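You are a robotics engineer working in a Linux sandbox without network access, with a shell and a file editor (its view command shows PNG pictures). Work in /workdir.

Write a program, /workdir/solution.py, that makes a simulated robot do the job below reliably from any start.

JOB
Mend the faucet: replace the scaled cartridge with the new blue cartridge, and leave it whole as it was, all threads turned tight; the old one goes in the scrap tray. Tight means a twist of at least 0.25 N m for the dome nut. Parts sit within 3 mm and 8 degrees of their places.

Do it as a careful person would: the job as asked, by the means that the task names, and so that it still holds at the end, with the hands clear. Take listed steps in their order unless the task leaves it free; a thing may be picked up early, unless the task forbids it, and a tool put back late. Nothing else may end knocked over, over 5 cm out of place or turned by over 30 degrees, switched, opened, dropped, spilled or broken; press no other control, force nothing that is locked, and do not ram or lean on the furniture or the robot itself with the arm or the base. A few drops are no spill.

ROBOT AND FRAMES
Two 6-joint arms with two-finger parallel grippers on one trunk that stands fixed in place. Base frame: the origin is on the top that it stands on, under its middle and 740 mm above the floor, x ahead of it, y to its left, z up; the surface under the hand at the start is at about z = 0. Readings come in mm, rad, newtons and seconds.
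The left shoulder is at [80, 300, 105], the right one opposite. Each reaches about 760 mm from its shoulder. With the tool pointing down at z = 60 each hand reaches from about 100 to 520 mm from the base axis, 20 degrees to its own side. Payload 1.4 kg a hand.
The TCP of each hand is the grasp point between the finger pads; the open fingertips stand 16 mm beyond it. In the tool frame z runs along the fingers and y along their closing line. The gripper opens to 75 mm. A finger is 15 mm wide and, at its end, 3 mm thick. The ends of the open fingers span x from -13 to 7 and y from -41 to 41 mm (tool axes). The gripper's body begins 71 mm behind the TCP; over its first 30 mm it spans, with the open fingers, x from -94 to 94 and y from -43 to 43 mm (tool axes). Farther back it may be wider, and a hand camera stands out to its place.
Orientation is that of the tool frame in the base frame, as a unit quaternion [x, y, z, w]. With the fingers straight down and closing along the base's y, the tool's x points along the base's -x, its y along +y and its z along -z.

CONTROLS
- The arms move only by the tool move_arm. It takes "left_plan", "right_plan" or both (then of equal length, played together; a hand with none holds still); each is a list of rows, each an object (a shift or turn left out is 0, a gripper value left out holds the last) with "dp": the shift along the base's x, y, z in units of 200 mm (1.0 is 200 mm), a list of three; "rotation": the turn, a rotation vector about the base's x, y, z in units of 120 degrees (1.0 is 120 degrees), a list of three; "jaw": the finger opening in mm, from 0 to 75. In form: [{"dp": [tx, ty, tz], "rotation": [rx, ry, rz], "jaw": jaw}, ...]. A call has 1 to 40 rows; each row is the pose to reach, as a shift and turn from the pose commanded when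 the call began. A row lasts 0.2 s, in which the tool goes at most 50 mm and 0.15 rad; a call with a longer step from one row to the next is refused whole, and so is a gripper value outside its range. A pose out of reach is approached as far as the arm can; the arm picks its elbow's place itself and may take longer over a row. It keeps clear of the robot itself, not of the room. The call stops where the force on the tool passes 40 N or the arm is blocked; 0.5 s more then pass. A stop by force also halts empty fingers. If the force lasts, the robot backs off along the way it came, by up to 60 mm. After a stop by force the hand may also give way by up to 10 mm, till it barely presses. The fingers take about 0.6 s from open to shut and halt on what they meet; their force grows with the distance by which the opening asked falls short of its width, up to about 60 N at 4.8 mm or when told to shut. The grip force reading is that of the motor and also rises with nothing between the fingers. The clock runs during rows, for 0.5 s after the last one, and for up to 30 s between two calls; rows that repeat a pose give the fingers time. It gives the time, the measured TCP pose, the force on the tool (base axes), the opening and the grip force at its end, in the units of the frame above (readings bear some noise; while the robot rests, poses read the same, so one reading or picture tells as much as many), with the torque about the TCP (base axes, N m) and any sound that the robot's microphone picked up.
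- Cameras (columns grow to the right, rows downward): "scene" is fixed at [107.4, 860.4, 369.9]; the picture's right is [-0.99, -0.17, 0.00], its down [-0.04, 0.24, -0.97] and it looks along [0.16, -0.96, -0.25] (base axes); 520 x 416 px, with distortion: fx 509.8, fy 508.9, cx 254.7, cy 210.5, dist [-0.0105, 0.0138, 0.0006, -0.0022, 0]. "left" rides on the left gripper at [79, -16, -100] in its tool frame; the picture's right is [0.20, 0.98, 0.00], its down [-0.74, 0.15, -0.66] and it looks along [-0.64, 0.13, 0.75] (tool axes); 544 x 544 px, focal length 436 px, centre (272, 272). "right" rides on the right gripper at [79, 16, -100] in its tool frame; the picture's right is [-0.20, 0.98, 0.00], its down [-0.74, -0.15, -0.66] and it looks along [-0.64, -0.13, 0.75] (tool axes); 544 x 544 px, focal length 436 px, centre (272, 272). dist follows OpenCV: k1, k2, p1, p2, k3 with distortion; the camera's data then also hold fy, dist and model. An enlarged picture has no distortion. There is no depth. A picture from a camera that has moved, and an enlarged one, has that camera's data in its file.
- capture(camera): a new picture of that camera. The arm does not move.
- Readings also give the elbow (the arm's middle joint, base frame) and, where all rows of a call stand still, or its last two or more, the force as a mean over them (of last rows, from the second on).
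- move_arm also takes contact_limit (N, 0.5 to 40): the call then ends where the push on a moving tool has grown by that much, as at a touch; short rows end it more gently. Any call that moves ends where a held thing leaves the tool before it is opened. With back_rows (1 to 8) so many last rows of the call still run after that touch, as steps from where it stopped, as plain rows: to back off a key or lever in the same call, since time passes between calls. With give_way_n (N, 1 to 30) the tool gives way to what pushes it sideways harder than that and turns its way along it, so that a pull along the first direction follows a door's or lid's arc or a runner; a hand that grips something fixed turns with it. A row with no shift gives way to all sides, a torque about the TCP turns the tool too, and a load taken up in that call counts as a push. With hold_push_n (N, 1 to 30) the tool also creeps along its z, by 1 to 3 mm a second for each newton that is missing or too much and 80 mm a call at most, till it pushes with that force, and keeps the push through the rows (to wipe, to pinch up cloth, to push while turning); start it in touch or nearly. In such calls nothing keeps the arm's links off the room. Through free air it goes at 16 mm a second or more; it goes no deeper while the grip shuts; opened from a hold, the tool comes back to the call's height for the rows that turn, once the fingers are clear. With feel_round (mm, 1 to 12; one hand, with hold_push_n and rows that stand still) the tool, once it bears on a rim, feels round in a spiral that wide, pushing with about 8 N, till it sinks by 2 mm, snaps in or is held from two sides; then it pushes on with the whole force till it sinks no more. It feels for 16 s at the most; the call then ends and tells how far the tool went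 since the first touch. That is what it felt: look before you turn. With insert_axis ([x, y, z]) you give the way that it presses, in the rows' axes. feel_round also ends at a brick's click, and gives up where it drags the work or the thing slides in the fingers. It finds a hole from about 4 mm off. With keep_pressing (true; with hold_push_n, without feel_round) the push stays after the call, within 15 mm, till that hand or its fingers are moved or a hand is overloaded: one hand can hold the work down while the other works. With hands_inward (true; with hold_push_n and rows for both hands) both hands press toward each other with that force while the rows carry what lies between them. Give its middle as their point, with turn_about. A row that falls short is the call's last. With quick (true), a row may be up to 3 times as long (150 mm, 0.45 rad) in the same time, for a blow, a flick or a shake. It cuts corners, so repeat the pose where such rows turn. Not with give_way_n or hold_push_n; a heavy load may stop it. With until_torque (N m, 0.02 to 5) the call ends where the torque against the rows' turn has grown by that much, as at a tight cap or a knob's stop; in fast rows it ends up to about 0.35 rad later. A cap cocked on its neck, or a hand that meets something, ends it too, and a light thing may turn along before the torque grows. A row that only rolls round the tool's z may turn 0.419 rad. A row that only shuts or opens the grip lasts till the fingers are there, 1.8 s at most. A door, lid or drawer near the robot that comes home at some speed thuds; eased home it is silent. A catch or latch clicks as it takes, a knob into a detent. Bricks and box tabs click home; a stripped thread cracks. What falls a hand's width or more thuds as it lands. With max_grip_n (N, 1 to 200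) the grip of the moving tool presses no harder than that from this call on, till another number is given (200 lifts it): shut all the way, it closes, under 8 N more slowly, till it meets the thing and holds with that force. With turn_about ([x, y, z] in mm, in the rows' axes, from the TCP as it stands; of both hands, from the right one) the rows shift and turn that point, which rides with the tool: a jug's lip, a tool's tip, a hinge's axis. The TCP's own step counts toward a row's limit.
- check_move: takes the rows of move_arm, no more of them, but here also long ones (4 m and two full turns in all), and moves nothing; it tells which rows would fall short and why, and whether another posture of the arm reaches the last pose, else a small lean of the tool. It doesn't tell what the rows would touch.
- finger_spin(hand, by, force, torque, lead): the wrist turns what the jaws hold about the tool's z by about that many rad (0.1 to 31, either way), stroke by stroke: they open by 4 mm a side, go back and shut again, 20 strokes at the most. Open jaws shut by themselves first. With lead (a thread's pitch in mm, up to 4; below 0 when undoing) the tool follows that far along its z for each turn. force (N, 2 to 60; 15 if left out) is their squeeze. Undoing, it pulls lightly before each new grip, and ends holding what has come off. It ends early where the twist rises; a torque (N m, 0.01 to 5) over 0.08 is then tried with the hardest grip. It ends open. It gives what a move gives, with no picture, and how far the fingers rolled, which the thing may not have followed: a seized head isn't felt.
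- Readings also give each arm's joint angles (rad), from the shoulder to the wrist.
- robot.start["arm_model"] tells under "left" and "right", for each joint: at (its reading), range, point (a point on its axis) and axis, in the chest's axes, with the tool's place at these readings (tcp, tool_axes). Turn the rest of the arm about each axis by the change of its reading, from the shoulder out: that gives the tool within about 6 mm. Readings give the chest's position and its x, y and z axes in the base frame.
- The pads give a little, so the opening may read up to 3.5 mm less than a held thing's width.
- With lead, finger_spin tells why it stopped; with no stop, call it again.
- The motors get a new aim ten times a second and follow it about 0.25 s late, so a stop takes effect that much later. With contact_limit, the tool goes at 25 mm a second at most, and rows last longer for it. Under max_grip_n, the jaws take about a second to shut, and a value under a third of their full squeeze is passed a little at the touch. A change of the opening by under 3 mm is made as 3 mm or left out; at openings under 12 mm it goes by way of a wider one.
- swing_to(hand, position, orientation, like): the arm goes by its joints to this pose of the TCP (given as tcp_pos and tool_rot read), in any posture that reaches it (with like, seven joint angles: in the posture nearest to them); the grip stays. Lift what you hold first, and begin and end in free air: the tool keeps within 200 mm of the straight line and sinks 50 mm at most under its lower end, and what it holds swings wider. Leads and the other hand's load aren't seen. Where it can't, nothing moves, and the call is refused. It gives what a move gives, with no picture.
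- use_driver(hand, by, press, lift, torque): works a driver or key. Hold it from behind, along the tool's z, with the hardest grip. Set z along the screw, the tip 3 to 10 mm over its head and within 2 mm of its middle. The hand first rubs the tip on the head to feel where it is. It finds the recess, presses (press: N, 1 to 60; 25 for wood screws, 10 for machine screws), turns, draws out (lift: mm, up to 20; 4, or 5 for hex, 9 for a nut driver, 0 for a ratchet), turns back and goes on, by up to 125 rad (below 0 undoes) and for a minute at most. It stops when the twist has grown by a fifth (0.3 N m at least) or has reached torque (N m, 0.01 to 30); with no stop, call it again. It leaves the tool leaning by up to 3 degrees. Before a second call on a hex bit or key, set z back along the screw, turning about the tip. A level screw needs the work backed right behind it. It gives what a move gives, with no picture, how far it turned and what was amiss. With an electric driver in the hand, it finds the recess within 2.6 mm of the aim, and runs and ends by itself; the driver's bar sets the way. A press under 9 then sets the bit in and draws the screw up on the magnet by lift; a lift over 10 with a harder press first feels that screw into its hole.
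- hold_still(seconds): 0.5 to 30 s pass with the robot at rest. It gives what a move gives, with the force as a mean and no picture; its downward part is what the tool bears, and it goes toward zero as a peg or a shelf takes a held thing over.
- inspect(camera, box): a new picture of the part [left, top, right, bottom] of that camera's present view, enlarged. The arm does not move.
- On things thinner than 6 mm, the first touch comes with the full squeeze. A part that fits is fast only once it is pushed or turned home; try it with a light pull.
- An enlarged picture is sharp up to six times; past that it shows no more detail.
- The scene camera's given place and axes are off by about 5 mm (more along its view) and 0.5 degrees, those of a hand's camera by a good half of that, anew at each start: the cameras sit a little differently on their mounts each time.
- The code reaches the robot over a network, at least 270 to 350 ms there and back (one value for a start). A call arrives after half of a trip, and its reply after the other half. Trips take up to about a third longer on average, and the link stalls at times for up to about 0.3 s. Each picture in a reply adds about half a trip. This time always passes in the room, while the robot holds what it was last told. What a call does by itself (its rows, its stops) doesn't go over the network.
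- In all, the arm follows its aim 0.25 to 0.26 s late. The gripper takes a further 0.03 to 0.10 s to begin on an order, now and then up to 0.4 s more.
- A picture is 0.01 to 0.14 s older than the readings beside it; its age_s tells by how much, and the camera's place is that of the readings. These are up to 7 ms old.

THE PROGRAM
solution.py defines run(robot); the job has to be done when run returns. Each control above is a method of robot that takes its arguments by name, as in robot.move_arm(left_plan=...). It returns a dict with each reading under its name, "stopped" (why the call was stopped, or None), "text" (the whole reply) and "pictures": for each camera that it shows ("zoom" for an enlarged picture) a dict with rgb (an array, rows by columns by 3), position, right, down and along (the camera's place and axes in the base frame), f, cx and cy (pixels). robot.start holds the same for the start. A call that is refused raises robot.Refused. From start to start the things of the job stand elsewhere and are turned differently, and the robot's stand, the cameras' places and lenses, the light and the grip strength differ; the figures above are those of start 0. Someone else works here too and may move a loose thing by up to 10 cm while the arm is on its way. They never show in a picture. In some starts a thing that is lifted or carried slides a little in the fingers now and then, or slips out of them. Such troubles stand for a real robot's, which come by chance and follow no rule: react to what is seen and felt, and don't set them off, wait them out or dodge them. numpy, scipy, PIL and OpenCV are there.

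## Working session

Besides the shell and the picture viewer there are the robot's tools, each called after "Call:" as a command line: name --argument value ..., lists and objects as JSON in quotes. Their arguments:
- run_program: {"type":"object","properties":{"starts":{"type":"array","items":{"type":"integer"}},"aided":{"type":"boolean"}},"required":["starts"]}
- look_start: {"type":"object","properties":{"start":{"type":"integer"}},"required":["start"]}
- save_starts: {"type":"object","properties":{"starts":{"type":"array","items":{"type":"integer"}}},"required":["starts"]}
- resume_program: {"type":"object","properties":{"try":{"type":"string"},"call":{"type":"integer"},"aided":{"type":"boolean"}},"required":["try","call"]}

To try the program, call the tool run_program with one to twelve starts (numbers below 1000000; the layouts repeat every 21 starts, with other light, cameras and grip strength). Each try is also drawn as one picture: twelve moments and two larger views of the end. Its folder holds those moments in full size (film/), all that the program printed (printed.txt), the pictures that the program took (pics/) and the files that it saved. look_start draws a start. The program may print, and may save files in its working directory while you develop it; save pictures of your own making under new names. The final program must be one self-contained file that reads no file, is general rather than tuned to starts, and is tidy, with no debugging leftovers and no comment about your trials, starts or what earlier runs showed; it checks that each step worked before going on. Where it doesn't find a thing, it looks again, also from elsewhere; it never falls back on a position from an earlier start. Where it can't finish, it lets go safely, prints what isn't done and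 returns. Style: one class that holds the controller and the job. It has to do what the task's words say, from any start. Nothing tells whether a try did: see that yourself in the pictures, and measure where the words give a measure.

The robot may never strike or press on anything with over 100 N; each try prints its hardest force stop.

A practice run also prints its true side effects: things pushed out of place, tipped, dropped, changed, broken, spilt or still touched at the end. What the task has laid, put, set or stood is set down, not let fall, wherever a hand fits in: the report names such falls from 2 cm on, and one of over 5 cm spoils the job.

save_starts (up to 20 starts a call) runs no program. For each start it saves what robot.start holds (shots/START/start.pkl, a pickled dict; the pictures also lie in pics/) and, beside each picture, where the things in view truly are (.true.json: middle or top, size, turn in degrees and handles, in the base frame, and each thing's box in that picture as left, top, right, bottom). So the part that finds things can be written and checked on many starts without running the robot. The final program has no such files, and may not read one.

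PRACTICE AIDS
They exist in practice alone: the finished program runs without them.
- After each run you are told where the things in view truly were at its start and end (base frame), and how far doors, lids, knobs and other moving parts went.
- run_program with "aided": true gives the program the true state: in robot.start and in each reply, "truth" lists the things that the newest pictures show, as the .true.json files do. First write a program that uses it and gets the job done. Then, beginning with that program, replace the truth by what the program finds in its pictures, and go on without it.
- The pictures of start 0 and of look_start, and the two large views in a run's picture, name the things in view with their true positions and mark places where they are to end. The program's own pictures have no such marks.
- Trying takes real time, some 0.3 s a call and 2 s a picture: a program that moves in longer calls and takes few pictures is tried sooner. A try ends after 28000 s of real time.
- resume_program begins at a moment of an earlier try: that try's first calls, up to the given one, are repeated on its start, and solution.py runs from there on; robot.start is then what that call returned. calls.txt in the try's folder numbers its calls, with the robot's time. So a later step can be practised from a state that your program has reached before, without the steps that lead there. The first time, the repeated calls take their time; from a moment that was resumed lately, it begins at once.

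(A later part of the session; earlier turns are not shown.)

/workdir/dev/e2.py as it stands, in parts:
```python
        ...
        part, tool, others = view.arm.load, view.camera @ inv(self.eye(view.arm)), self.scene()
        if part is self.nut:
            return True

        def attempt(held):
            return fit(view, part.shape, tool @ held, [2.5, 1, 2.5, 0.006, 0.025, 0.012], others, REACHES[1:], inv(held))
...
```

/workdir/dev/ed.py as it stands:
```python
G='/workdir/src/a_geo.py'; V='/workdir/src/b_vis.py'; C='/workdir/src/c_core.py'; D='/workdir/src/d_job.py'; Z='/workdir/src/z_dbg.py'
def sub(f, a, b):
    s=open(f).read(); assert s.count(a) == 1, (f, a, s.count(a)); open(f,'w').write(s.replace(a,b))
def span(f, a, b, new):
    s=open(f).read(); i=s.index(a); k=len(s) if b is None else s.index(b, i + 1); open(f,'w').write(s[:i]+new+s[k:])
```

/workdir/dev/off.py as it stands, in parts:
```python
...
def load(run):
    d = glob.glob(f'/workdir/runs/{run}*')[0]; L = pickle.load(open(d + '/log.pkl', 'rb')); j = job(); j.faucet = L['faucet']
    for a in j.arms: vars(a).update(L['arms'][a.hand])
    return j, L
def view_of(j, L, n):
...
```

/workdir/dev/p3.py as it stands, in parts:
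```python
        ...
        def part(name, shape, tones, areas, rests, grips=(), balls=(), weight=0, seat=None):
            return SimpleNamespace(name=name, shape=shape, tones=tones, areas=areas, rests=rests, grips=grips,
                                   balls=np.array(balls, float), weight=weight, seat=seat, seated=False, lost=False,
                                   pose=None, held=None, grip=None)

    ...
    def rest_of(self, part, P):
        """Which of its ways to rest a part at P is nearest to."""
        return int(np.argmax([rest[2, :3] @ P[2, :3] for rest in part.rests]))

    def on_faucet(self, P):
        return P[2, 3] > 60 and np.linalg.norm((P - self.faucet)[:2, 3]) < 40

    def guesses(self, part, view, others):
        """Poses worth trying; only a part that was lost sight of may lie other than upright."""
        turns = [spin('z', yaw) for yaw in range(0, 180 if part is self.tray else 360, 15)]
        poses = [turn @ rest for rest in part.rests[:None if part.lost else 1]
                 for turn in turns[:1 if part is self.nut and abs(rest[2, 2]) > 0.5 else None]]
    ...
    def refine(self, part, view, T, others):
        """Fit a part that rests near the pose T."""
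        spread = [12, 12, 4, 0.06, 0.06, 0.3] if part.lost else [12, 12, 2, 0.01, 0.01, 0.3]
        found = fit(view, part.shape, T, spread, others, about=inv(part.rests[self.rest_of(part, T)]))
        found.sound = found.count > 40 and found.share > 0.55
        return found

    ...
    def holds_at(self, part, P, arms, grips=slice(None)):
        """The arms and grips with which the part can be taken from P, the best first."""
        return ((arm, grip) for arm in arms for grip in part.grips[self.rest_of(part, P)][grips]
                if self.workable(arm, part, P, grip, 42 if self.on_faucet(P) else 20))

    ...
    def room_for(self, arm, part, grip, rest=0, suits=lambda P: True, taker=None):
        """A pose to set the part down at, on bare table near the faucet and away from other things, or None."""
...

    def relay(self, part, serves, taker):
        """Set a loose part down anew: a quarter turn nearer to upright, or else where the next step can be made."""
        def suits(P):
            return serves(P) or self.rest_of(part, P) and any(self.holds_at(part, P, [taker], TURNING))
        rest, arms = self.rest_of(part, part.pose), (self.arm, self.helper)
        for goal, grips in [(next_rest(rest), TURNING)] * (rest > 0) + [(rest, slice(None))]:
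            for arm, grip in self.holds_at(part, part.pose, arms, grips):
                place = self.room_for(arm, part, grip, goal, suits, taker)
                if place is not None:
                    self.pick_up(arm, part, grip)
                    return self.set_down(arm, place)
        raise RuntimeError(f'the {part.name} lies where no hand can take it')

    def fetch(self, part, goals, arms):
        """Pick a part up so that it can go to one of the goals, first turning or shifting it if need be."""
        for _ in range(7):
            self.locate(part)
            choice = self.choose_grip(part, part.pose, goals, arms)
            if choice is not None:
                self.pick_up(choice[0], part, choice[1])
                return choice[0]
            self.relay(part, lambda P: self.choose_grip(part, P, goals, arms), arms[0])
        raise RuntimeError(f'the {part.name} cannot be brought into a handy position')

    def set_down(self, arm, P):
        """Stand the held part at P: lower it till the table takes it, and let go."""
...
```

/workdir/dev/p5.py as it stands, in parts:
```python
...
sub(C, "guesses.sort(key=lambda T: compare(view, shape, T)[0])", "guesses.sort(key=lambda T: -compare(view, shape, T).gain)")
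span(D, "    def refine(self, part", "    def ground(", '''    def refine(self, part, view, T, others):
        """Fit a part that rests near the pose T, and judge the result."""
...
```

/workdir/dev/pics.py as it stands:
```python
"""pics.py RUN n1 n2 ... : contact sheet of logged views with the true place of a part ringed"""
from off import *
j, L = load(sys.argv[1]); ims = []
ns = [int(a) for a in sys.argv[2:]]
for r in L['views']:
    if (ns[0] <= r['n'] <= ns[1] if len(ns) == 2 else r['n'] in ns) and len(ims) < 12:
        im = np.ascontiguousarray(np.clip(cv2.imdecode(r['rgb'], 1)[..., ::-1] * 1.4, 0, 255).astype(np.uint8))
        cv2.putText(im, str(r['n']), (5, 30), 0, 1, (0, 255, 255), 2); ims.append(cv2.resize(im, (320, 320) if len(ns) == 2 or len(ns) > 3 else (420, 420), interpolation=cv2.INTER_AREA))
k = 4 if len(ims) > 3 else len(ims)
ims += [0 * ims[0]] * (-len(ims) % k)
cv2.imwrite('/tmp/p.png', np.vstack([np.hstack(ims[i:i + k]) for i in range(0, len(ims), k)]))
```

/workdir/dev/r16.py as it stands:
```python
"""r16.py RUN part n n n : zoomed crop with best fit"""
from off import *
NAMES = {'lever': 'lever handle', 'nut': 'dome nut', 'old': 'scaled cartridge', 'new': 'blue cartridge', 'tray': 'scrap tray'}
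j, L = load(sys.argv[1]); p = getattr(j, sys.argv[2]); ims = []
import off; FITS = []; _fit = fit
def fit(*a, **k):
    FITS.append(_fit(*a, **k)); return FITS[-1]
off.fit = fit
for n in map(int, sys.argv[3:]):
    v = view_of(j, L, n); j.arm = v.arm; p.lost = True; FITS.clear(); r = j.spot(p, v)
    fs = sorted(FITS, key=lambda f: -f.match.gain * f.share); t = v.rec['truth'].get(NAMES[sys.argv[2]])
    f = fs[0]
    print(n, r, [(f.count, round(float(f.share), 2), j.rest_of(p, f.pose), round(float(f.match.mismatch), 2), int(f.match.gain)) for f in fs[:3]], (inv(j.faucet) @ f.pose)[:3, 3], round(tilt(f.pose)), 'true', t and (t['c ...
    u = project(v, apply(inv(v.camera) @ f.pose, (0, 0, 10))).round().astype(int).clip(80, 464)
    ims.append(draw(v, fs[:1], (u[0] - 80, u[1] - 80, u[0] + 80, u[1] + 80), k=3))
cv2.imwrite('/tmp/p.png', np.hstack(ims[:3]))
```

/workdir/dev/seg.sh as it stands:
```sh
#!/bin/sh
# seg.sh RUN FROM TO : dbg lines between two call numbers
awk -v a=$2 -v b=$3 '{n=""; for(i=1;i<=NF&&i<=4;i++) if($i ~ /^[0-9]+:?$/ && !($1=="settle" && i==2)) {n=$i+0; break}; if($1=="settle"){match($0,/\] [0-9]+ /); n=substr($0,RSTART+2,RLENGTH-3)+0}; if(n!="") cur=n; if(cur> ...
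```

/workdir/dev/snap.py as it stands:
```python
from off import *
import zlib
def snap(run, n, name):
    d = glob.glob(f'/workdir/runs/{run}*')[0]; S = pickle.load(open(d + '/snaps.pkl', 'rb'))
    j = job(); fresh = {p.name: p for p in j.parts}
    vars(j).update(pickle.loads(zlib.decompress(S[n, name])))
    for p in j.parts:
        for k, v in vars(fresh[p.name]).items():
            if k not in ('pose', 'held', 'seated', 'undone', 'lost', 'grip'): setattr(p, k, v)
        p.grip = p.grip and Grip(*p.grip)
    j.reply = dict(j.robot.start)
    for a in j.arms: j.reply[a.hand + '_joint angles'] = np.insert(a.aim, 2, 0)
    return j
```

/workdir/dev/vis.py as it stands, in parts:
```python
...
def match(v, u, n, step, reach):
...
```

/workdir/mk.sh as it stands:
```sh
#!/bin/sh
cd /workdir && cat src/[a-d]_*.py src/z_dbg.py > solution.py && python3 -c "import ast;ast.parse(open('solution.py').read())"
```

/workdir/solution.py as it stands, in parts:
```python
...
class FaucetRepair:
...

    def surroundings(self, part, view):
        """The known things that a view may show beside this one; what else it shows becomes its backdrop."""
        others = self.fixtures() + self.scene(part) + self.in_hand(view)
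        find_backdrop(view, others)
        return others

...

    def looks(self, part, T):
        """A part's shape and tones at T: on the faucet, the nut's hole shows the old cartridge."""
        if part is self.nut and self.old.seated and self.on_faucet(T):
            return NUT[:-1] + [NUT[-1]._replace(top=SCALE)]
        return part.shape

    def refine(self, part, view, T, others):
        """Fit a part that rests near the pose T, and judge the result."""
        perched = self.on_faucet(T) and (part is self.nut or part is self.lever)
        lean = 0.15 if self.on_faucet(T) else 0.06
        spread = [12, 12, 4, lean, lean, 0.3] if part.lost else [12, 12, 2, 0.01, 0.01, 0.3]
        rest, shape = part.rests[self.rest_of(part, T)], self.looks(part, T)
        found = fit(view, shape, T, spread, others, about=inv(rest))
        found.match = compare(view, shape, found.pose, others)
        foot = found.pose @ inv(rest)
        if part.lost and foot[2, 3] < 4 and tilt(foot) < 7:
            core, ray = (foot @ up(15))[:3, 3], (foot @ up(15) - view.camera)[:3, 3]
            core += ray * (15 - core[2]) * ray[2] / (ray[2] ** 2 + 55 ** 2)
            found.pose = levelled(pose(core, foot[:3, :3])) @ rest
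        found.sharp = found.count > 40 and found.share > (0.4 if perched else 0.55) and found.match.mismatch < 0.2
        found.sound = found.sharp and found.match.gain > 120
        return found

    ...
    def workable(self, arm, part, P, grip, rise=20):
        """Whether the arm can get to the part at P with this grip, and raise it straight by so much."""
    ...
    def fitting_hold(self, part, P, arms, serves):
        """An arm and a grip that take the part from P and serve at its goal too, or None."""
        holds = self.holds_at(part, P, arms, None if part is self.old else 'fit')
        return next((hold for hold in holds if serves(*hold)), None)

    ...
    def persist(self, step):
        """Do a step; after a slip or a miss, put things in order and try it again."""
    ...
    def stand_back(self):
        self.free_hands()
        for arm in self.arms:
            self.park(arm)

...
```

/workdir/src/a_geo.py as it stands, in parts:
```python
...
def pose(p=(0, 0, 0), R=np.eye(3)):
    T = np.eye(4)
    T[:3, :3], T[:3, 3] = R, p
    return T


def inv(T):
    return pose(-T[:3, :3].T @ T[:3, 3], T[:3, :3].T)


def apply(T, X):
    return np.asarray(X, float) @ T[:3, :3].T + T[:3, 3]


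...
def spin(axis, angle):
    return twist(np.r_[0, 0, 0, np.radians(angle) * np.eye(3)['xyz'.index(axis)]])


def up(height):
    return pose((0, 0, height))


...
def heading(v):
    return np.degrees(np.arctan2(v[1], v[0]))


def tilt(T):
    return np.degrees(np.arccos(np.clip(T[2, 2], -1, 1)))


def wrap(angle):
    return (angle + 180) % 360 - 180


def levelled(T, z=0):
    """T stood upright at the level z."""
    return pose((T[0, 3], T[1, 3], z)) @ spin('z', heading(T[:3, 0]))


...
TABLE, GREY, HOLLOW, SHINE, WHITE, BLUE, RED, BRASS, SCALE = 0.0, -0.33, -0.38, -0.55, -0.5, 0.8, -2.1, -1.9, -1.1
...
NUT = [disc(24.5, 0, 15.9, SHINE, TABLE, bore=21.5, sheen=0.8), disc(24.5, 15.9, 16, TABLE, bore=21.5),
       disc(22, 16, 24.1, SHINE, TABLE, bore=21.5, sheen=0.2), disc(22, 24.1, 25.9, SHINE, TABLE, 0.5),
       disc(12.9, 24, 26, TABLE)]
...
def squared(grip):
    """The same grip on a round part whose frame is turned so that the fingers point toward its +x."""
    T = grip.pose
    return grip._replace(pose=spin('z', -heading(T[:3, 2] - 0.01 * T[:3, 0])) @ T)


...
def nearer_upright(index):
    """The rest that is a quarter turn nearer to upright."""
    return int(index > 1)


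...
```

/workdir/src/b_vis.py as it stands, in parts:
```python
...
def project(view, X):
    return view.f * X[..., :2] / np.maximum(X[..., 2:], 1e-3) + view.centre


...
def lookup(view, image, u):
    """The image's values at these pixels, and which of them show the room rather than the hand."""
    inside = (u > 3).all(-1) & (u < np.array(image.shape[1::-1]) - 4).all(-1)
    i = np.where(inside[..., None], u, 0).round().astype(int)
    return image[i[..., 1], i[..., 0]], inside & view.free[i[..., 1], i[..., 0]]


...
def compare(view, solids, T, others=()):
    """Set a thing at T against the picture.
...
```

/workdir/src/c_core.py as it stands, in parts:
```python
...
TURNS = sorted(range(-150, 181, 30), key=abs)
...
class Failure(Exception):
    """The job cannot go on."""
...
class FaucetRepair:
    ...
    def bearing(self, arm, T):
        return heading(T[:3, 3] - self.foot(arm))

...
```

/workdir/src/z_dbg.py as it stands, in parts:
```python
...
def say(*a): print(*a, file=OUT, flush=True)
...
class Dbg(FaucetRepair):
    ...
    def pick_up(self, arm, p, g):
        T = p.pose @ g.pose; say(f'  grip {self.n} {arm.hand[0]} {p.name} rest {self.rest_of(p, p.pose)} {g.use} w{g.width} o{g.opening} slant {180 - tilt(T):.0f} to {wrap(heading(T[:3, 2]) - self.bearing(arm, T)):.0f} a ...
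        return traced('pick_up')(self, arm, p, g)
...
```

```bash
cd /workdir/dev && cat > e.py <<'E'
from ed import *
span(D, "    def relay(self", "    def fetch(self", '''    def can_turn(self, arm, part, P):
        """Whether the arm can take a lying part from P and set it down there a quarter turn nearer to upright."""
        index = self.rest_of(part, P)
        places = [levelled(P @ inv(part.rests[index])) @ spin('z', yaw) @ part.rests[nearer_upright(index)]
                  for yaw in TURNS]
        return index > 0 and any(self.workable(arm, part, place, squared(grip) if part is self.nut else grip, 25)
                                 for _, grip in islice(self.holds_at(part, P, [arm], 'turn'), 5) for place in places)

    def relay(self, part, handy, taker):
        """Set a loose part down anew: a quarter turn nearer to upright, or else where the next step can be made."""
        def suits(P):
            return self.can_turn(taker, part, P) or handy(P)
        rest = self.rest_of(part, part.pose)
        turns = [(nearer_upright(rest), test) for test in (suits, lambda P: True) if rest]
        for (goal, test), arm in product(turns + [(rest, suits)], (self.arm, self.helper)):
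            for _, grip in islice(self.holds_at(part, part.pose, [arm], None if goal == rest else 'turn'), 5):
                place = self.room_for(arm, part, grip, goal, test, taker)
                if place is not None and self.workable(arm, part, part.pose, grip):
                    self.pick_up(arm, part, grip)
                    return self.set_down(arm, place)
        raise Failure(f'the {part.name} lies where no hand can take it')

''')
E
python3 e.py && cat > t1.py <<'E'
from snap import *
import time
for n in (789, 814):
    j = snap('055', n, 'relay')
    p = j.new; arm = j.arm
    seat = j.faucet @ up(p.seat)
    j.is_bare = lambda *a: True
    serves = lambda _, grip: j.workable(arm, p, seat, grip, 42)
    handy = lambda P: j.fitting_hold(p, P, [arm], serves)
    def pick(a, p, g): 
        T = p.pose @ g.pose
        print('  pick', a.hand, g.use, g.width, round(180 - tilt(T)), round(wrap(heading(T[:3, 2]) - j.bearing(a, T))))
    def put(a, P): p.pose = P; print('  put', P[:3, 3], j.rest_of(p, P))
    j.pick_up, j.set_down = pick, put
    for _ in range(4):
        if handy(p.pose): print('handy'); break
        t = time.time(); j.relay(p, handy, arm); print(time.time() - t)
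E
python3 t1.py; ./seg.sh 055 1120 1191 | head -40
```

```text
  pick left shift 34.5 18 -150
  put [353.6 296.2  17.5] 1
0.8525285720825195
  pick left turn 8.5 38 -96
  put [350. 330.   0.] 0
1.1428759098052979
handy
  pick left shift 34.5 45 -64
  put [296.8 298.7  17.5] 1
2.9180126190185547
  pick left turn 8.5 38 -125
  put [350. 330.   0.] 0
1.171435832977295
handy
 spot 1120 dome nut False [(15, 0.83, 2, 0.04, 178), (14, 0.39, 0, 0.09, 90)] 
 spot 1122 dome nut False [(56, 0.66, 1, 0.11, 275), (45, 0.44, 0, 0.13, 169)] 
 spot 1124 dome nut False [(0, 0.0, 1, 0.15, 442), (0, 0.0, 1, 0.15, 432)] 
 spot 1127 dome nut False [(0, 0.0, 1, 0.35, 0), (0, 0.0, 1, 0.33, 2)] 
 spot 1129 dome nut True [(70, 0.42, 1, 0.18, 89), (64, 0.63, 1, 0.1, 286)] (([551.5, -41.6, 24.5]), 1, 'err [ 323.9 -131.7 -49.5] yaw 119 tilt 90/0')
 spot 1131 dome nut False [(29, 0.31, 1, 0.06, 801), (27, 0.15, 1, 0.04, 1004)] 
 spot 1133 dome nut False [(34, 0.29, 1, 0.47, 153), (14, 0.93, 2, 0.01, 116)] 
 spot 1135 dome nut False [(68, 0.87, 1, 0.34, 55), (65, 0.81, 1, 0.33, 55)] 
 spot 1137 dome nut False [(46, 0.78, 2, 0.07, 305), (45, 0.78, 1, 0.21, 116)] 
 spot 1139 dome nut False [(0, 0.0, 1, 0.02, 0)] 
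 spot 1141 dome nut True [(69, 0.68, 1, 0.11, 232), (66, 0.67, 1, 0.11, 231)] (([556.5, -40.6, 24.5]), 1, 'err [ 329. -130.7 -49.5] yaw 114 tilt 90/0')
 spot 1144 dome nut False [(27, 0.15, 1, 0.03, 1246), (23, 0.13, 1, 0.04, 1191)] 
 spot 1148 dome nut False [(0, 0.0, 1, 1.0, 0)] 
 spot 1150 dome nut False [(46, 0.38, 1, 0.37, -1718), (38, 0.33, 1, 0.34, -1284)] 
 spot 1152 dome nut False [(0, 0.0, 1, 1.0, 0)] 
 spot 1154 dome nut False [(0, 0.0, 1, 1.0, 0)] 
 spot 1156 dome nut False [(0, 0.0, 1, 1.0, 0)] 
 spot 1158 dome nut False [(72, 0.9, 1, 0.12, 33), (39, 0.28, 0, 0.08, 151)] 
 spot 1160 dome nut False [(12, 0.19, 0, 0.09, 236), (5, 0.11, 2, 0.05, 320)] 
 spot 1162 dome nut False [(0, 0.0, 1, 1.0, 0)] 
 spot 1164 dome nut False [(0, 0.0, 1, 0.01, 0)] 
 spot 1166 dome nut False [(51, 0.61, 1, 0.24, 23), (40, 0.49, 1, 0.06, -49)] 
 spot 1170 dome nut False [(0, 0.0, 1, 0.15, 458), (0, 0.0, 1, 0.12, 357)] 
 spot 1173 dome nut False [(15, 0.22, 1, 0.04, -135)] 
 spot 1175 dome nut False [(0, 0.0, 1, 1.0, 0)] 
 spot 1177 dome nut False [(0, 0.0, 1, 0.01, 0)] 
 spot 1179 dome nut False [(30, 0.28, 1, 0.19, 109), (0, 0.0, 1, 1.0, 0)] 
 spot 1181 dome nut False [(78, 0.31, 1, 0.22, -77), (48, 0.81, 2, 0.07, 282)] 
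 spot 1183 dome nut False [(72, 0.88, 1, 0.31, 25), (40, 0.68, 1, 0.03, 138)] 
 spot 1185 dome nut True [(66, 0.41, 1, 0.19, 129), (64, 0.7, 1, 0.11, 319)] (([550.8, -41.2, 24.5]), 1, 'err [ 323.2 -131.2 -49.5] yaw 122 tilt 90/0')
 spot 1187 dome nut False [(25, 0.14, 1, 0.03, 1016), (19, 0.11, 1, 0.05, 804)] 
 spot 1189 dome nut False [(64, 0.88, 1, 0.07, 50), (61, 0.91, 1, 0.36, 18)] 
 spot 1191 dome nut False [(12, 0.33, 2, 0.14, 138), (12, 0.16, 0, 0.16, 80)] 
X locate 1191: Failure('the dome nut is not to be found')
== FAILED dome nut 2 1191 Failure('the dome nut is not to be found') [-100.1 -7.3 87. ] 0
> recover 1191 t=3933.7
```

```bash
cd /workdir/dev && sed -n 643,652p ../runs/055*/dbg.txt | cut -c1-180; python3 pics.py 055 1098 1119
```

```text
> recover 1089 t=3476.5
> locate 1091 t=3479.7 lever
  spot 1093 lever True [(160, 0.76, 4, 0.03, 1588), (153, 0.75, 4, 0.03, 1627)] (array([192.1, -83.6,  22.6]), 4, 'err [-3.8 -0.7  0.6] tilt 90/90')
  spot 1095 lever True [(169, 0.79, 4, 0.05, 1897), (59, 0.35, 3, 0.11, 815)] (array([195.1, -81.8,  22.6]), 4, 'err [-0.8  1.1  0.6] tilt 90/90')
> locate 1095 t=3497.0 dome nut
  spot 1097 dome nut False [(75, 0.49, 1, 0.16, 627), (59, 0.39, 1, 0.17, 463)] 
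  spot 1099 dome nut False [(48, 0.24, 0, 0.18, -1210), (35, 0.33, 2, 0.05, 56)] 
  spot 1101 dome nut False [(21, 0.24, 0, 0.13, -285)] 
  spot 1103 dome nut False [(57, 0.56, 1, 0.12, -54), (33, 0.43, 2, 0.04, 79)] 
  spot 1105 dome nut False [(17, 0.19, 2, 0.14, 266), (16, 0.11, 0, 0.18, 144)] 
```

View /tmp/p.png

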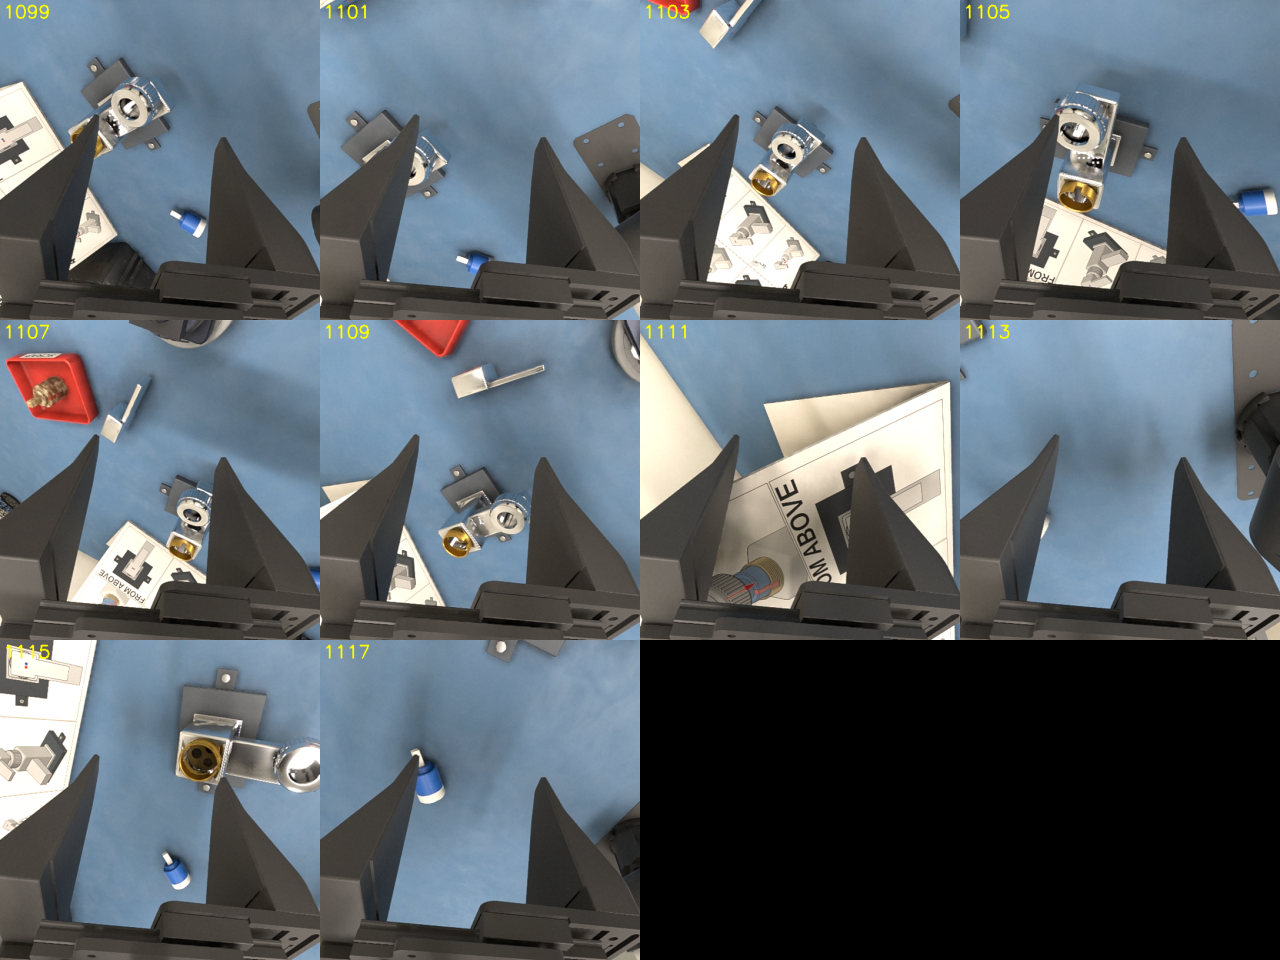

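```bash
cd /workdir/dev && cat > e.py <<'E'
from ed import *
sub(D, '''        return P[2, 3] > 60 and np.linalg.norm((P - self.faucet)[:2, 3]) < 40
''', '''        return P[2, 3] > 60 and np.linalg.norm((P - self.faucet)[:2, 3]) < 40

    def on_spout(self, P):
        x, y, z = (inv(self.faucet) @ P)[:3, 3]
        return -125 < x < -40 and abs(y) < 25 and z > 60
''')
sub(D, '''            if part is self.nut:
                turns = [turn @ up(25)''', '''            if part is self.nut:
                guesses += [self.faucet @ pose((x, y, 73.1)) @ rest
                            for x in range(-115, -50, 12) for y in (-12, 0, 12) for rest in part.rests[::2]]
                turns = [turn @ up(25)''')
span(D, "    def looks(self", "    def refine(self", '''    def looks(self, part, T):
        """A part's shape and tones at T: on the faucet, the nut's hole shows the old cartridge or the spout."""
        if part is self.nut and (self.on_spout(T) or self.old.seated and self.on_faucet(T)):
            return NUT[:-1] + [NUT[-1]._replace(top=SHINE if self.on_spout(T) else SCALE)]
        return part.shape

''')
sub(D, "perched = self.on_faucet(T) and (part", "perched = (self.on_faucet(T) or self.on_spout(T)) and (part")
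E
python3 e.py && python3 r16.py 055 nut 1099 1105 1109 1097 1103 1107
```

```text
1099 True [(85, 0.64, 2, 0.05, 473), (88, 0.59, 0, 0.04, 497), (86, 0.59, 0, 0.04, 494)] [-98.6 -11.9 100.5] 178 true ([221.0, 91.0, 87.0], 0)
1105 True [(53, 0.52, 2, 0.05, 613), (38, 0.37, 2, 0.05, 631), (32, 0.29, 0, 0.06, 355)] [-100.2   -9.6   99.1] 174 true ([221.0, 91.0, 87.0], 0)
1109 True [(68, 0.72, 1, 0.1, 447), (71, 0.74, 1, 0.11, 437), (44, 0.68, 1, 0.16, 381)] [ 269.6 -152.8   24.5] 90 true ([221.0, 91.0, 87.0], 0)
1097 True [(73, 0.47, 2, 0.05, 1528), (71, 0.5, 0, 0.05, 1349), (63, 0.46, 2, 0.05, 1361)] [-97.2  -9.5  98.1] 178 true ([221.0, 91.0, 87.0], 0)
1103 True [(97, 0.62, 2, 0.06, 427), (92, 0.61, 0, 0.06, 426), (86, 0.59, 2, 0.06, 375)] [-97.2 -13.4  99.2] 179 true ([221.0, 91.0, 87.0], 0)
1107 True [(79, 0.71, 2, 0.06, 333), (72, 0.67, 0, 0.07, 290), (53, 0.57, 2, 0.06, 299)] [-95.1 -12.8  97.9] 178 true ([221.0, 91.0, 87.0], 0)
```

View /tmp/p.png

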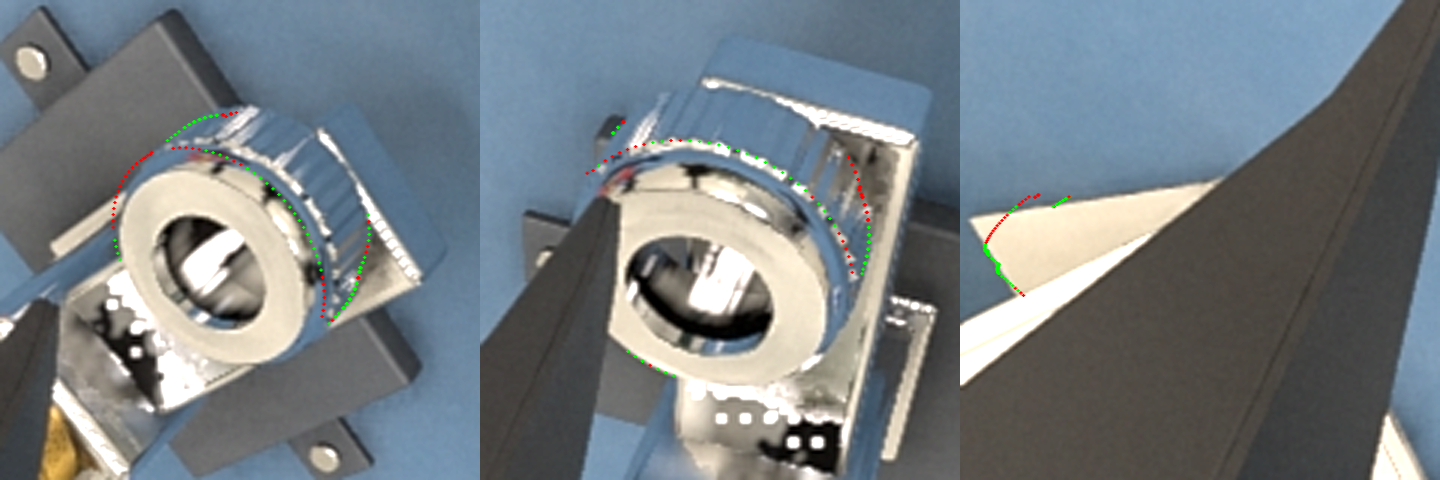

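```bash
cd /workdir/dev && cat > e.py <<'E'
from ed import *
span(D, "    def on_faucet(self", "    def surroundings(self", '''    def on_faucet(self, P):
        """Whether a part at P is up on the faucet's body or on its spout."""
        x, y, z = (inv(self.faucet) @ P)[:3, 3]
        return z > 60 and np.hypot(x - np.clip(x, -85, 0), y) < 40

''')
sub(D, '''[self.faucet @ pose((x, y, 73.1)) @ rest
                            for x in range(-115, -50, 12) for y in (-12, 0, 12) for rest in part.rests[::2]]''',
 '''[self.faucet @ pose((x, y, 73)) for x in range(-115, -50, 12) for y in (-12, 0, 12)]''')
span(D, "    def looks(self", "    def refine(self", '''    def looks(self, part, T):
        """A part's shape and tones at T: on the faucet, the nut's hole shows the spout or the old cartridge."""
        if part is not self.nut or not self.on_faucet(T):
            return part.shape
        hole = SHINE if (inv(self.faucet) @ T)[0, 3] < -40 else SCALE if self.old.seated else TABLE
        return NUT[:-1] + [NUT[-1]._replace(top=hole)]

''')
sub(D, "(self.on_faucet(T) or self.on_spout(T)) and (part", "self.on_faucet(T) and (part")
E
python3 e.py && python3 r16.py 055 nut 1099 1105 1109 1097 1103 1107 && cat > t2.py <<'E'
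from off import *
for run in sys.argv[1:]:
    j, L = load(run); n = hits = 0; best = 0
    for r in L['views']:
        if r['faucet'] is None or r['load'] or r['parts']['dome nut'][1] or r['parts']['dome nut'][0] is None: continue
        v = view_of(j, L, r['n']); j.arm = v.arm
        u = project(v, apply(inv(v.camera) @ j.faucet, (-80, 0, 80)))
        if not lookup(v, v.tone, u)[1]: continue
        p = j.nut; others = j.surroundings(p, v); p.lost = True
        G = [j.faucet @ pose((x, y, 73)) for x in range(-115, -50, 12) for y in (-12, 0, 12)]
        G = sorted(((compare(v, j.looks(p, T), T, others).gain, T) for T in G), key=lambda g: -g[0])[:3]
        fs = [j.refine(p, v, T, others) for g, T in G if g > 0]; n += 1
        for f in fs:
            if f.sound and f.match.in_view > .5: hits += 1; print(run, r['n'], f.count, round(f.share, 2), round(f.match.mismatch, 2), int(f.match.gain), (inv(j.faucet) @ f.pose)[:3, 3]); break
    print(run, n, 'views', hits, 'hits', flush=True)
E
(python3 t2.py 054_start71 054_start72 054_start73 054_start74 054_start75 054_start76 & python3 t2.py 054_start77 054_start78 054_start79 054_start80 054_start81 054_start82; wait)
```

```text
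1099 True [(129, 0.82, 0, 0.05, 380), (93, 0.62, 0, 0.04, 491), (29, 0.85, 1, 0.1, 53)] [-89.2 -12.9  72.6] 15 true ([221.0, 91.0, 87.0], 0)
1105 True [(55, 0.64, 0, 0.04, 795), (49, 0.46, 0, 0.05, 455), (6, 0.22, 1, 0.11, 414)] [-93.3 -12.7  73. ] 9 true ([221.0, 91.0, 87.0], 0)
1109 True [(68, 0.72, 1, 0.1, 447), (71, 0.74, 1, 0.11, 437), (44, 0.68, 1, 0.16, 381)] [ 269.6 -152.8   24.5] 90 true ([221.0, 91.0, 87.0], 0)
1097 True [(78, 0.53, 0, 0.05, 1433), (76, 0.54, 0, 0.05, 1398), (17, 0.31, 0, 0.12, 1337)] [-95.3 -13.6  72.5] 11 true ([221.0, 91.0, 87.0], 0)
1103 True [(115, 0.75, 0, 0.06, 409), (102, 0.63, 0, 0.06, 378), (33, 0.43, 2, 0.04, 79)] [-89.5 -12.7  72.6] 12 true ([221.0, 91.0, 87.0], 0)
1107 True [(90, 0.82, 0, 0.07, 300), (78, 0.74, 0, 0.07, 307), (23, 0.29, 0, 0.09, 205)] [-87.9 -13.1  72.3] 13 true ([221.0, 91.0, 87.0], 0)
054_start77 2 views 0 hits
054_start78 1 views 0 hits
054_start79 9 views 0 hits
054_start80 6 views 0 hits
054_start81 1 views 0 hits
054_start82 4 views 0 hitsTraceback (most recent call last):
  File "/workdir/dev/t2.py", line 3, in <module>
    j, L = load(run); n = hits = 0; best = 0
           ~~~~^^^^^
  File "/workdir/dev/off.py", line 11, in load
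    d = glob.glob(f'/workdir/runs/{run}*')[0]; L = pickle.load(open(d + '/log.pkl', 'rb')); j = job(); j.faucet = L['faucet']
        ~~~~~~~~~~~~~~~~~~~~~~~~~~~~~~~~~~^^^
IndexError: list index out of range
```

```bash
cd /workdir/dev && cat > e.py <<'E'
from ed import *
span(D, "    def on_faucet(self", "    def surroundings(self", '''    def on_faucet(self, P):
        """Where on the faucet a part at P is: on its 'collar', on its 'spout', or nowhere (None)."""
        x, y, z = (inv(self.faucet) @ P)[:3, 3]
        if z > 60 and np.hypot(x - np.clip(x, -85, 0), y) < 40:
            return 'spout' if x < -40 else 'collar'
        return None

''')
span(D, "    def looks(self", "    def refine(self", '''    def looks(self, part, T):
        """A part's shape and tones at T: on the faucet, the nut's hole shows the spout or the old cartridge."""
        if part is not self.nut:
            return part.shape
        hole = {'spout': SHINE, 'collar': SCALE if self.old.seated else TABLE, None: TABLE}[self.on_faucet(T)]
        return NUT[:-1] + [NUT[-1]._replace(top=hole)]

''')
sub(D, "lean = 0.15 if self.on_faucet(T) else 0.06", "lean = {'spout': 0.01, 'collar': 0.15, None: 0.06}[self.on_faucet(T)]")
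E
python3 e.py && python3 r16.py 055 nut 1099 1105 1097 1103 1107; ls ../runs | tail -40 | tr '\n' ' '; (python3 t2.py $(ls ../runs | grep ^053) & python3 t2.py $(ls ../runs | grep ^052); wait) 2>&1 | grep -v " 0 hits"
```

```text
1099 True [(86, 0.57, 0, 0.04, 490), (54, 0.35, 0, 0.06, 336), (29, 0.85, 1, 0.1, 53)] [-99.2 -11.9  73.2] 0 true ([221.0, 91.0, 87.0], 0)
1105 True [(63, 0.57, 0, 0.06, 501), (49, 0.54, 0, 0.06, 309), (6, 0.22, 1, 0.11, 414)] [-93.9 -10.5  73.5] 0 true ([221.0, 91.0, 87.0], 0)
1097 False [(17, 0.31, 0, 0.12, 1337), (56, 0.33, 0, 0.07, 1128), (75, 0.49, 1, 0.16, 627)] [  6.4  12.  127.9] 26 true ([221.0, 91.0, 87.0], 0)
1103 True [(84, 0.57, 0, 0.05, 379), (63, 0.36, 0, 0.08, 250), (33, 0.43, 2, 0.04, 79)] [-101.4  -12.5   74.8] 0 true ([221.0, 91.0, 87.0], 0)
1107 True [(73, 0.61, 0, 0.08, 170), (63, 0.55, 0, 0.08, 187), (27, 0.38, 0, 0.09, 199)] [-92.1 -12.3  73.7] 0 true ([221.0, 91.0, 87.0], 0)
049_start37 050_start37 051_start24 052_start50 052_start51 052_start52 052_start53 052_start54 052_start55 052_start56 052_start57 052_start58 052_start59 052_start60 052_start61 053_start55 053_start58 053_start62 053_start63 053_start64 053_start65 053_start66 053_start67 053_start68 053_start69 053_start70 053_start71 054_start66 054_start72 054_start73 054_start74 054_start75 054_start76 054_start77 054_start78 054_start79 054_start80 054_start81 054_start82 055_start77 
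```

```bash
cd /workdir && cat dev/resume.py; cat dev/t_near.py; sed -n '1,3p;1087,1093p' runs/055_start77/calls.txt | cut -c1-150
```

```text
"""resume.py RUN CALL NAME file_with_trial"""
import sys, glob, pickle, base64, os
run, n, name, f = sys.argv[1:5]
os.system('/workdir/mk.sh')
S = pickle.load(open(glob.glob(f'/workdir/runs/{run}*')[0] + '/snaps.pkl', 'rb'))
code = open(f).read() if os.path.exists(f) else f'def trial(j):\n    {f}\n'
open('/workdir/solution.py', 'a').write(f"\nBLOB = {base64.b64encode(S[int(n), name])!r}\n" + code)
def trial(j):
    arm = j.arm; rng = np.random.default_rng(SEED); F = j.faucet
    j.chart(j.look(arm))
    serves = {j.nut.name: lambda _, g: True, j.lever.name: lambda _, g: j.workable(arm, j.lever, F @ up(125), g, 32), j.new.name: lambda _, g: j.workable(arm, j.new, F @ up(78), g, 42)}
    alive = [getattr(j, n) for n in WHICH]
    for cycle in range(CYCLES):
        for p in list(alive):
            n0 = j.n
            try:
                j.persist(lambda: j.fetch(p, serves[p.name], [arm]))
                if cycle: say('== fetched', p.name, j.n - n0, 'calls')
                if cycle == CYCLES - 1:
                    j.recover(); continue
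                for _ in range(3000):
                    c = F[:3, 3] + (rng.uniform(-130, 60), rng.uniform(-85, 85), rng.uniform(110, 200))
                    T = pointing(c, rng.uniform(-180, 180), rng.uniform(0, 25)) @ spin('z', rng.uniform(-180, 180)); q = j.reach(arm, T)
                    if q is not None and 12 < j.clearance(arm, q) < 45 and all(np.linalg.norm((o.pose[:3, 3] - c)[:2]) > 100 for o in j.parts if o is not p): break
                try:
                    j.travel(arm, q); p.pose = j.carried(arm); arm.load = None; j.grip(arm, 70); p.lost = True
                except Setback: pass
                j.persist(j.recover)
                t = j.truth[NAMES[p.name]]; say('== dropped', p.name, 'at', c - F[:3, 3], 'lies', np.array(t['centre']) - F[:3, 3], t.get('tilt'), 'rest', j.rest_of(p, p.pose), j.error(p, p.pose))
            except Failure as e:
                say('== FAILED', p.name, cycle, j.n, repr(e), np.array(j.truth[NAMES[p.name]]['centre']) - F[:3, 3], j.truth[NAMES[p.name]].get('tilt')); alive.remove(p); p.lost = False
                try: j.recover()
                except Failure: return
1 2.5 s swing_to
2 4.0 s move_arm
3 5.5 s swing_to
1087 3469.6 s move_arm
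1088 3475.1 s move_arm
1089 3476.5 s move_arm
1090 3477.7 s move_arm
1091 3479.7 s move_arm
1092 3483.9 s move_arm
1093 3484.2 s capture
```

```bash
cd /workdir && cat > /tmp/t.py <<'E'
def trial(j):
    j.persist(j.recover)
    j.new.lost = True
    for step in (j.remove_nut, j.insert_new, j.refit_nut, j.refit_lever):
        j.persist(step); say('== done', step.__name__, j.n)
    j.stand_back()
E
python dev/resume.py 055 1089 recover /tmp/t.py
```

```text
(no output)
```

Call:
resume_program --try "055_start77" --call 1089 --aided true

```text
start 77: the program ran to its end; ended at 4333 s after 297 calls; force stops 0; side effects: none; picture: runs/056_start77/film.png
truly, at the start (base frame, mm): blue cartridge middle [272.0, 202.0, 33.0], turned -168.0 degrees; dome nut middle [315.0, 100.0, 108.0], turned -90.0 degrees; lever handle middle [282.0, 100.0, 138.0], turned -90.0 degrees; scrap top [187.0, -179.0, 4.0], turned -70.0 degrees; scrap tray middle [187.0, -179.0, 15.0], turned -70.0 degrees; leaflet middle [634.0, 138.0, 133.0], turned -108.0 degrees; pen pot middle [710.0, -450.0, 49.0], turned -90.0 degrees; tool box lid middle [699.0, 590.0, 167.0], turned to -0.0 degrees (shut 0.0, open 105.0); tool box middle [700.0, 590.0, 62.0], turned -90.0 degrees
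truly, at the end (base frame, mm): dome nut middle [315.0, 100.0, 108.0], turned -174.0 degrees; lever handle middle [282.0, 100.0, 138.0], turned -90.0 degrees; scrap tray middle [188.0, -189.0, 15.0], turned -71.0 degrees
truly, parts that move: tool box lid turns from 0 (shut) to 105 (open) degrees: -0 at the start, -0 to -0 on the way, -0 at the end
END 1386 4333.4
```

```bash
cd /workdir && grep -n "^==\|^X\|^  grip\|home\|spot.*True" runs/056*/dbg.txt | sed -E 's/array//; s/ +/ /g' | cut -c1-200 | head -50
```

```text
3: spot 1093 lever True [(155, 0.73, 4, 0.03, 1576), (153, 0.75, 4, 0.03, 1571)] (([192.3, -83.4, 22.6]), 4, 'err [-3.7 -0.5 0.6] tilt 90/90')
4: spot 1095 lever True [(155, 0.72, 4, 0.06, 1773), (152, 0.71, 4, 0.06, 1775)] (([194.7, -81.9, 22.6]), 4, 'err [-1. 1.4 0.6] tilt 90/90')
6: spot 1097 dome nut True [(99, 0.67, 0, 0.03, 736), (97, 0.69, 0, 0.03, 735)] (([225.1, 86.6, 74.6]), 0, 'err [-2. -2.4 0.6] yaw 176 tilt 0/0')
8: spot 1101 dome nut True [(91, 0.66, 0, 0.05, 392), (84, 0.64, 0, 0.05, 362)] (([228. , 87. , 72.8]), 0, 'err [ 0.8 -2. -1.2] yaw 177 tilt 0/0')
11: spot 1107 dome nut True [(102, 0.64, 0, 0.05, 379), (101, 0.73, 0, 0.04, 440)] (([223.8, 84.4, 73.3]), 0, 'err [-3.3 -4.6 -0.7] yaw 176 tilt 0/0')
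12: spot 1109 dome nut True [(75, 0.57, 0, 0.08, 717), (73, 0.56, 0, 0.05, 704)] (([225.9, 86.7, 73.1]), 0, 'err [-1.2 -2.2 -0.9] yaw 176 tilt 0/0')
15: spot 1111 dome nut True [(98, 0.68, 0, 0.02, 734), (95, 0.66, 0, 0.03, 701)] (([225.7, 87.1, 73.7]), 0, 'err [-1.5 -1.8 -0.3] yaw 176 tilt 0/0')
17: spot 1115 dome nut True [(88, 0.63, 0, 0.05, 344), (87, 0.63, 0, 0.05, 375)] (([226.7, 87.3, 73.9]), 0, 'err [-0.5 -1.7 -0.1] yaw 177 tilt 0/0')
20: spot 1121 dome nut True [(113, 0.7, 0, 0.05, 361), (101, 0.64, 0, 0.05, 371)] (([224. , 84.5, 73.3]), 0, 'err [-3.2 -4.4 -0.7] yaw 176 tilt 0/0')
21: spot 1123 dome nut True [(76, 0.58, 0, 0.08, 653), (74, 0.55, 0, 0.06, 687)] (([226.5, 86.1, 72.2]), 0, 'err [-0.7 -2.9 -1.8] yaw 176 tilt 0/0')
24: grip 1126 l dome nut rest 0 fit w48.5 o70 slant 0 to 66 at [226.5 86.1 72.2]
33:== done f 1143
37: spot 1145 new cartridge True [(207, 0.74, 1, 0.09, 2355), (205, 0.73, 1, 0.09, 2359)] (([329.2, 358.3, 17.5]), 1, 'err [-2.4 0.5 3. ] tilt 90/90')
38: spot 1147 new cartridge True [(200, 0.79, 1, 0.05, 3092), (200, 0.79, 1, 0.05, 3101)] (([328.1, 359.2, 17.5]), 1, 'err [-4.3 0.8 3. ] tilt 90/90')
43: grip 1149 l new cartridge rest 1 turn w8.5 o40 slant 38 to 123 at [328.1 359.2 17.5]
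53: spot 1171 new cartridge True [(220, 0.97, 0, 0.08, 1585), (219, 0.97, 0, 0.08, 1567)] (([353.8, 329.8, -0.9]), 0, 'err [-1.4 1.5 -0.9] yaw -0 tilt 0/0')
56: grip 1173 l new cartridge rest 0 fit w8.5 o40 slant 18 to -51 at [353.8 329.8 -0.9]
66: spot 1191 new cartridge True [(241, 0.95, 0, 0.06, 1605), (240, 0.95, 0, 0.06, 1598)] (([351.1, 328. , -1.2]), 0, 'err [-1.8 1.5 -1.2] yaw -1 tilt 0/0')
67: grip 1191 l new cartridge rest 0 fit w8.5 o40 slant 18 to 1 at [351.1 328. -1.2]
83: home 1219 new cartridge True 105 0.87 [-0.2 0.3 -1.5 -0.2 0.1 -0.4] err [0.5 0. 0. ] yaw 0 tilt 0/0
84:== done f 1219
88: spot 1221 dome nut True [(189, 0.9, 0, 0.02, 796), (187, 0.89, 0, 0.03, 794)] (([260.3, 489.2, -0.1]), 0, 'err [-1.6 2.1 -0.1] yaw 116 tilt 0/0')
89: grip 1221 l dome nut rest 0 fit w48.5 o70 slant 0 to 5 at [260.3 489.2 -0.1]
123: home 1276 dome nut True 152 0.59 [ 0.2 0.3 -0. -0.2 -0. -6.1] err [0. 0. 0.] yaw 84 tilt 0/0
124:== done f 1276
128: spot 1279 lever True [(168, 0.92, 4, 0.02, 1044), (167, 0.92, 4, 0.02, 1032)] (([197.2, -85.3, 22.6]), 4, 'err [ 1.1 -2.6 0.6] tilt 90/90')
129: spot 1281 lever True [(169, 0.88, 4, 0.01, 2378), (162, 0.83, 4, 0.01, 2388)] (([190.2, -81.9, 22.6]), 4, 'err [-5.7 1.1 0.6] tilt 90/90')
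132: grip 1283 l lever rest 4 shift w25.5 o47.5 slant 0 to 58 at [190.2 -81.9 22.6]
142: spot 1307 lever True [(135, 0.88, 4, 0.02, 931), (134, 0.88, 4, 0.02, 962)] (([391.1, 316.1, 26.3]), 4, 'err [-1.6 0.4 5.5] tilt 86/90')
143: spot 1309 lever True [(165, 0.86, 4, 0.02, 1921), (165, 0.87, 4, 0.02, 1872)] (([388.6, 317.9, 22.6]), 4, 'err [-4.4 1.1 0.6] tilt 90/90')
146: grip 1311 l lever rest 4 turn w25.5 o47.5 slant 45 to 3 at [388.6 317.9 22.6]
156: spot 1329 lever True [(117, 0.74, 1, 0.03, 913), (115, 0.72, 1, 0.03, 929)] (([369.8, 335.6, 22.6]), 1, 'err [1.2 0.7 0.6] tilt 90/90')
157: spot 1331 lever True [(114, 0.7, 1, 0.02, 562), (45, 0.55, 0, 0.04, 18)] (([367.4, 335.8, 22.6]), 1, 'err [-0.9 0.4 0.6] tilt 90/90')
161: grip 1333 l lever rest 1 turn w44 o66 slant 52 to 32 at [367.4 335.8 22.6]
171: spot 1353 lever True [(241, 0.96, 0, 0.03, 2790), (241, 0.96, 0, 0.03, 2790)] (([372. , 300.2, 0.5]), 0, 'err [0.1 1.4 0. ] yaw -0 tilt 0/0')
172: grip 1353 l lever rest 0 fit w44 o66 slant 20 to -56 at [372. 300.2 0.5]
190: home 1384 lever True 170 0.83 [ 0.2 -0.4 -0.1 -0.1 -0.3 -0.1] err [0. 0. 0.5] yaw 0 tilt 0/0
191:== done f 1384
```

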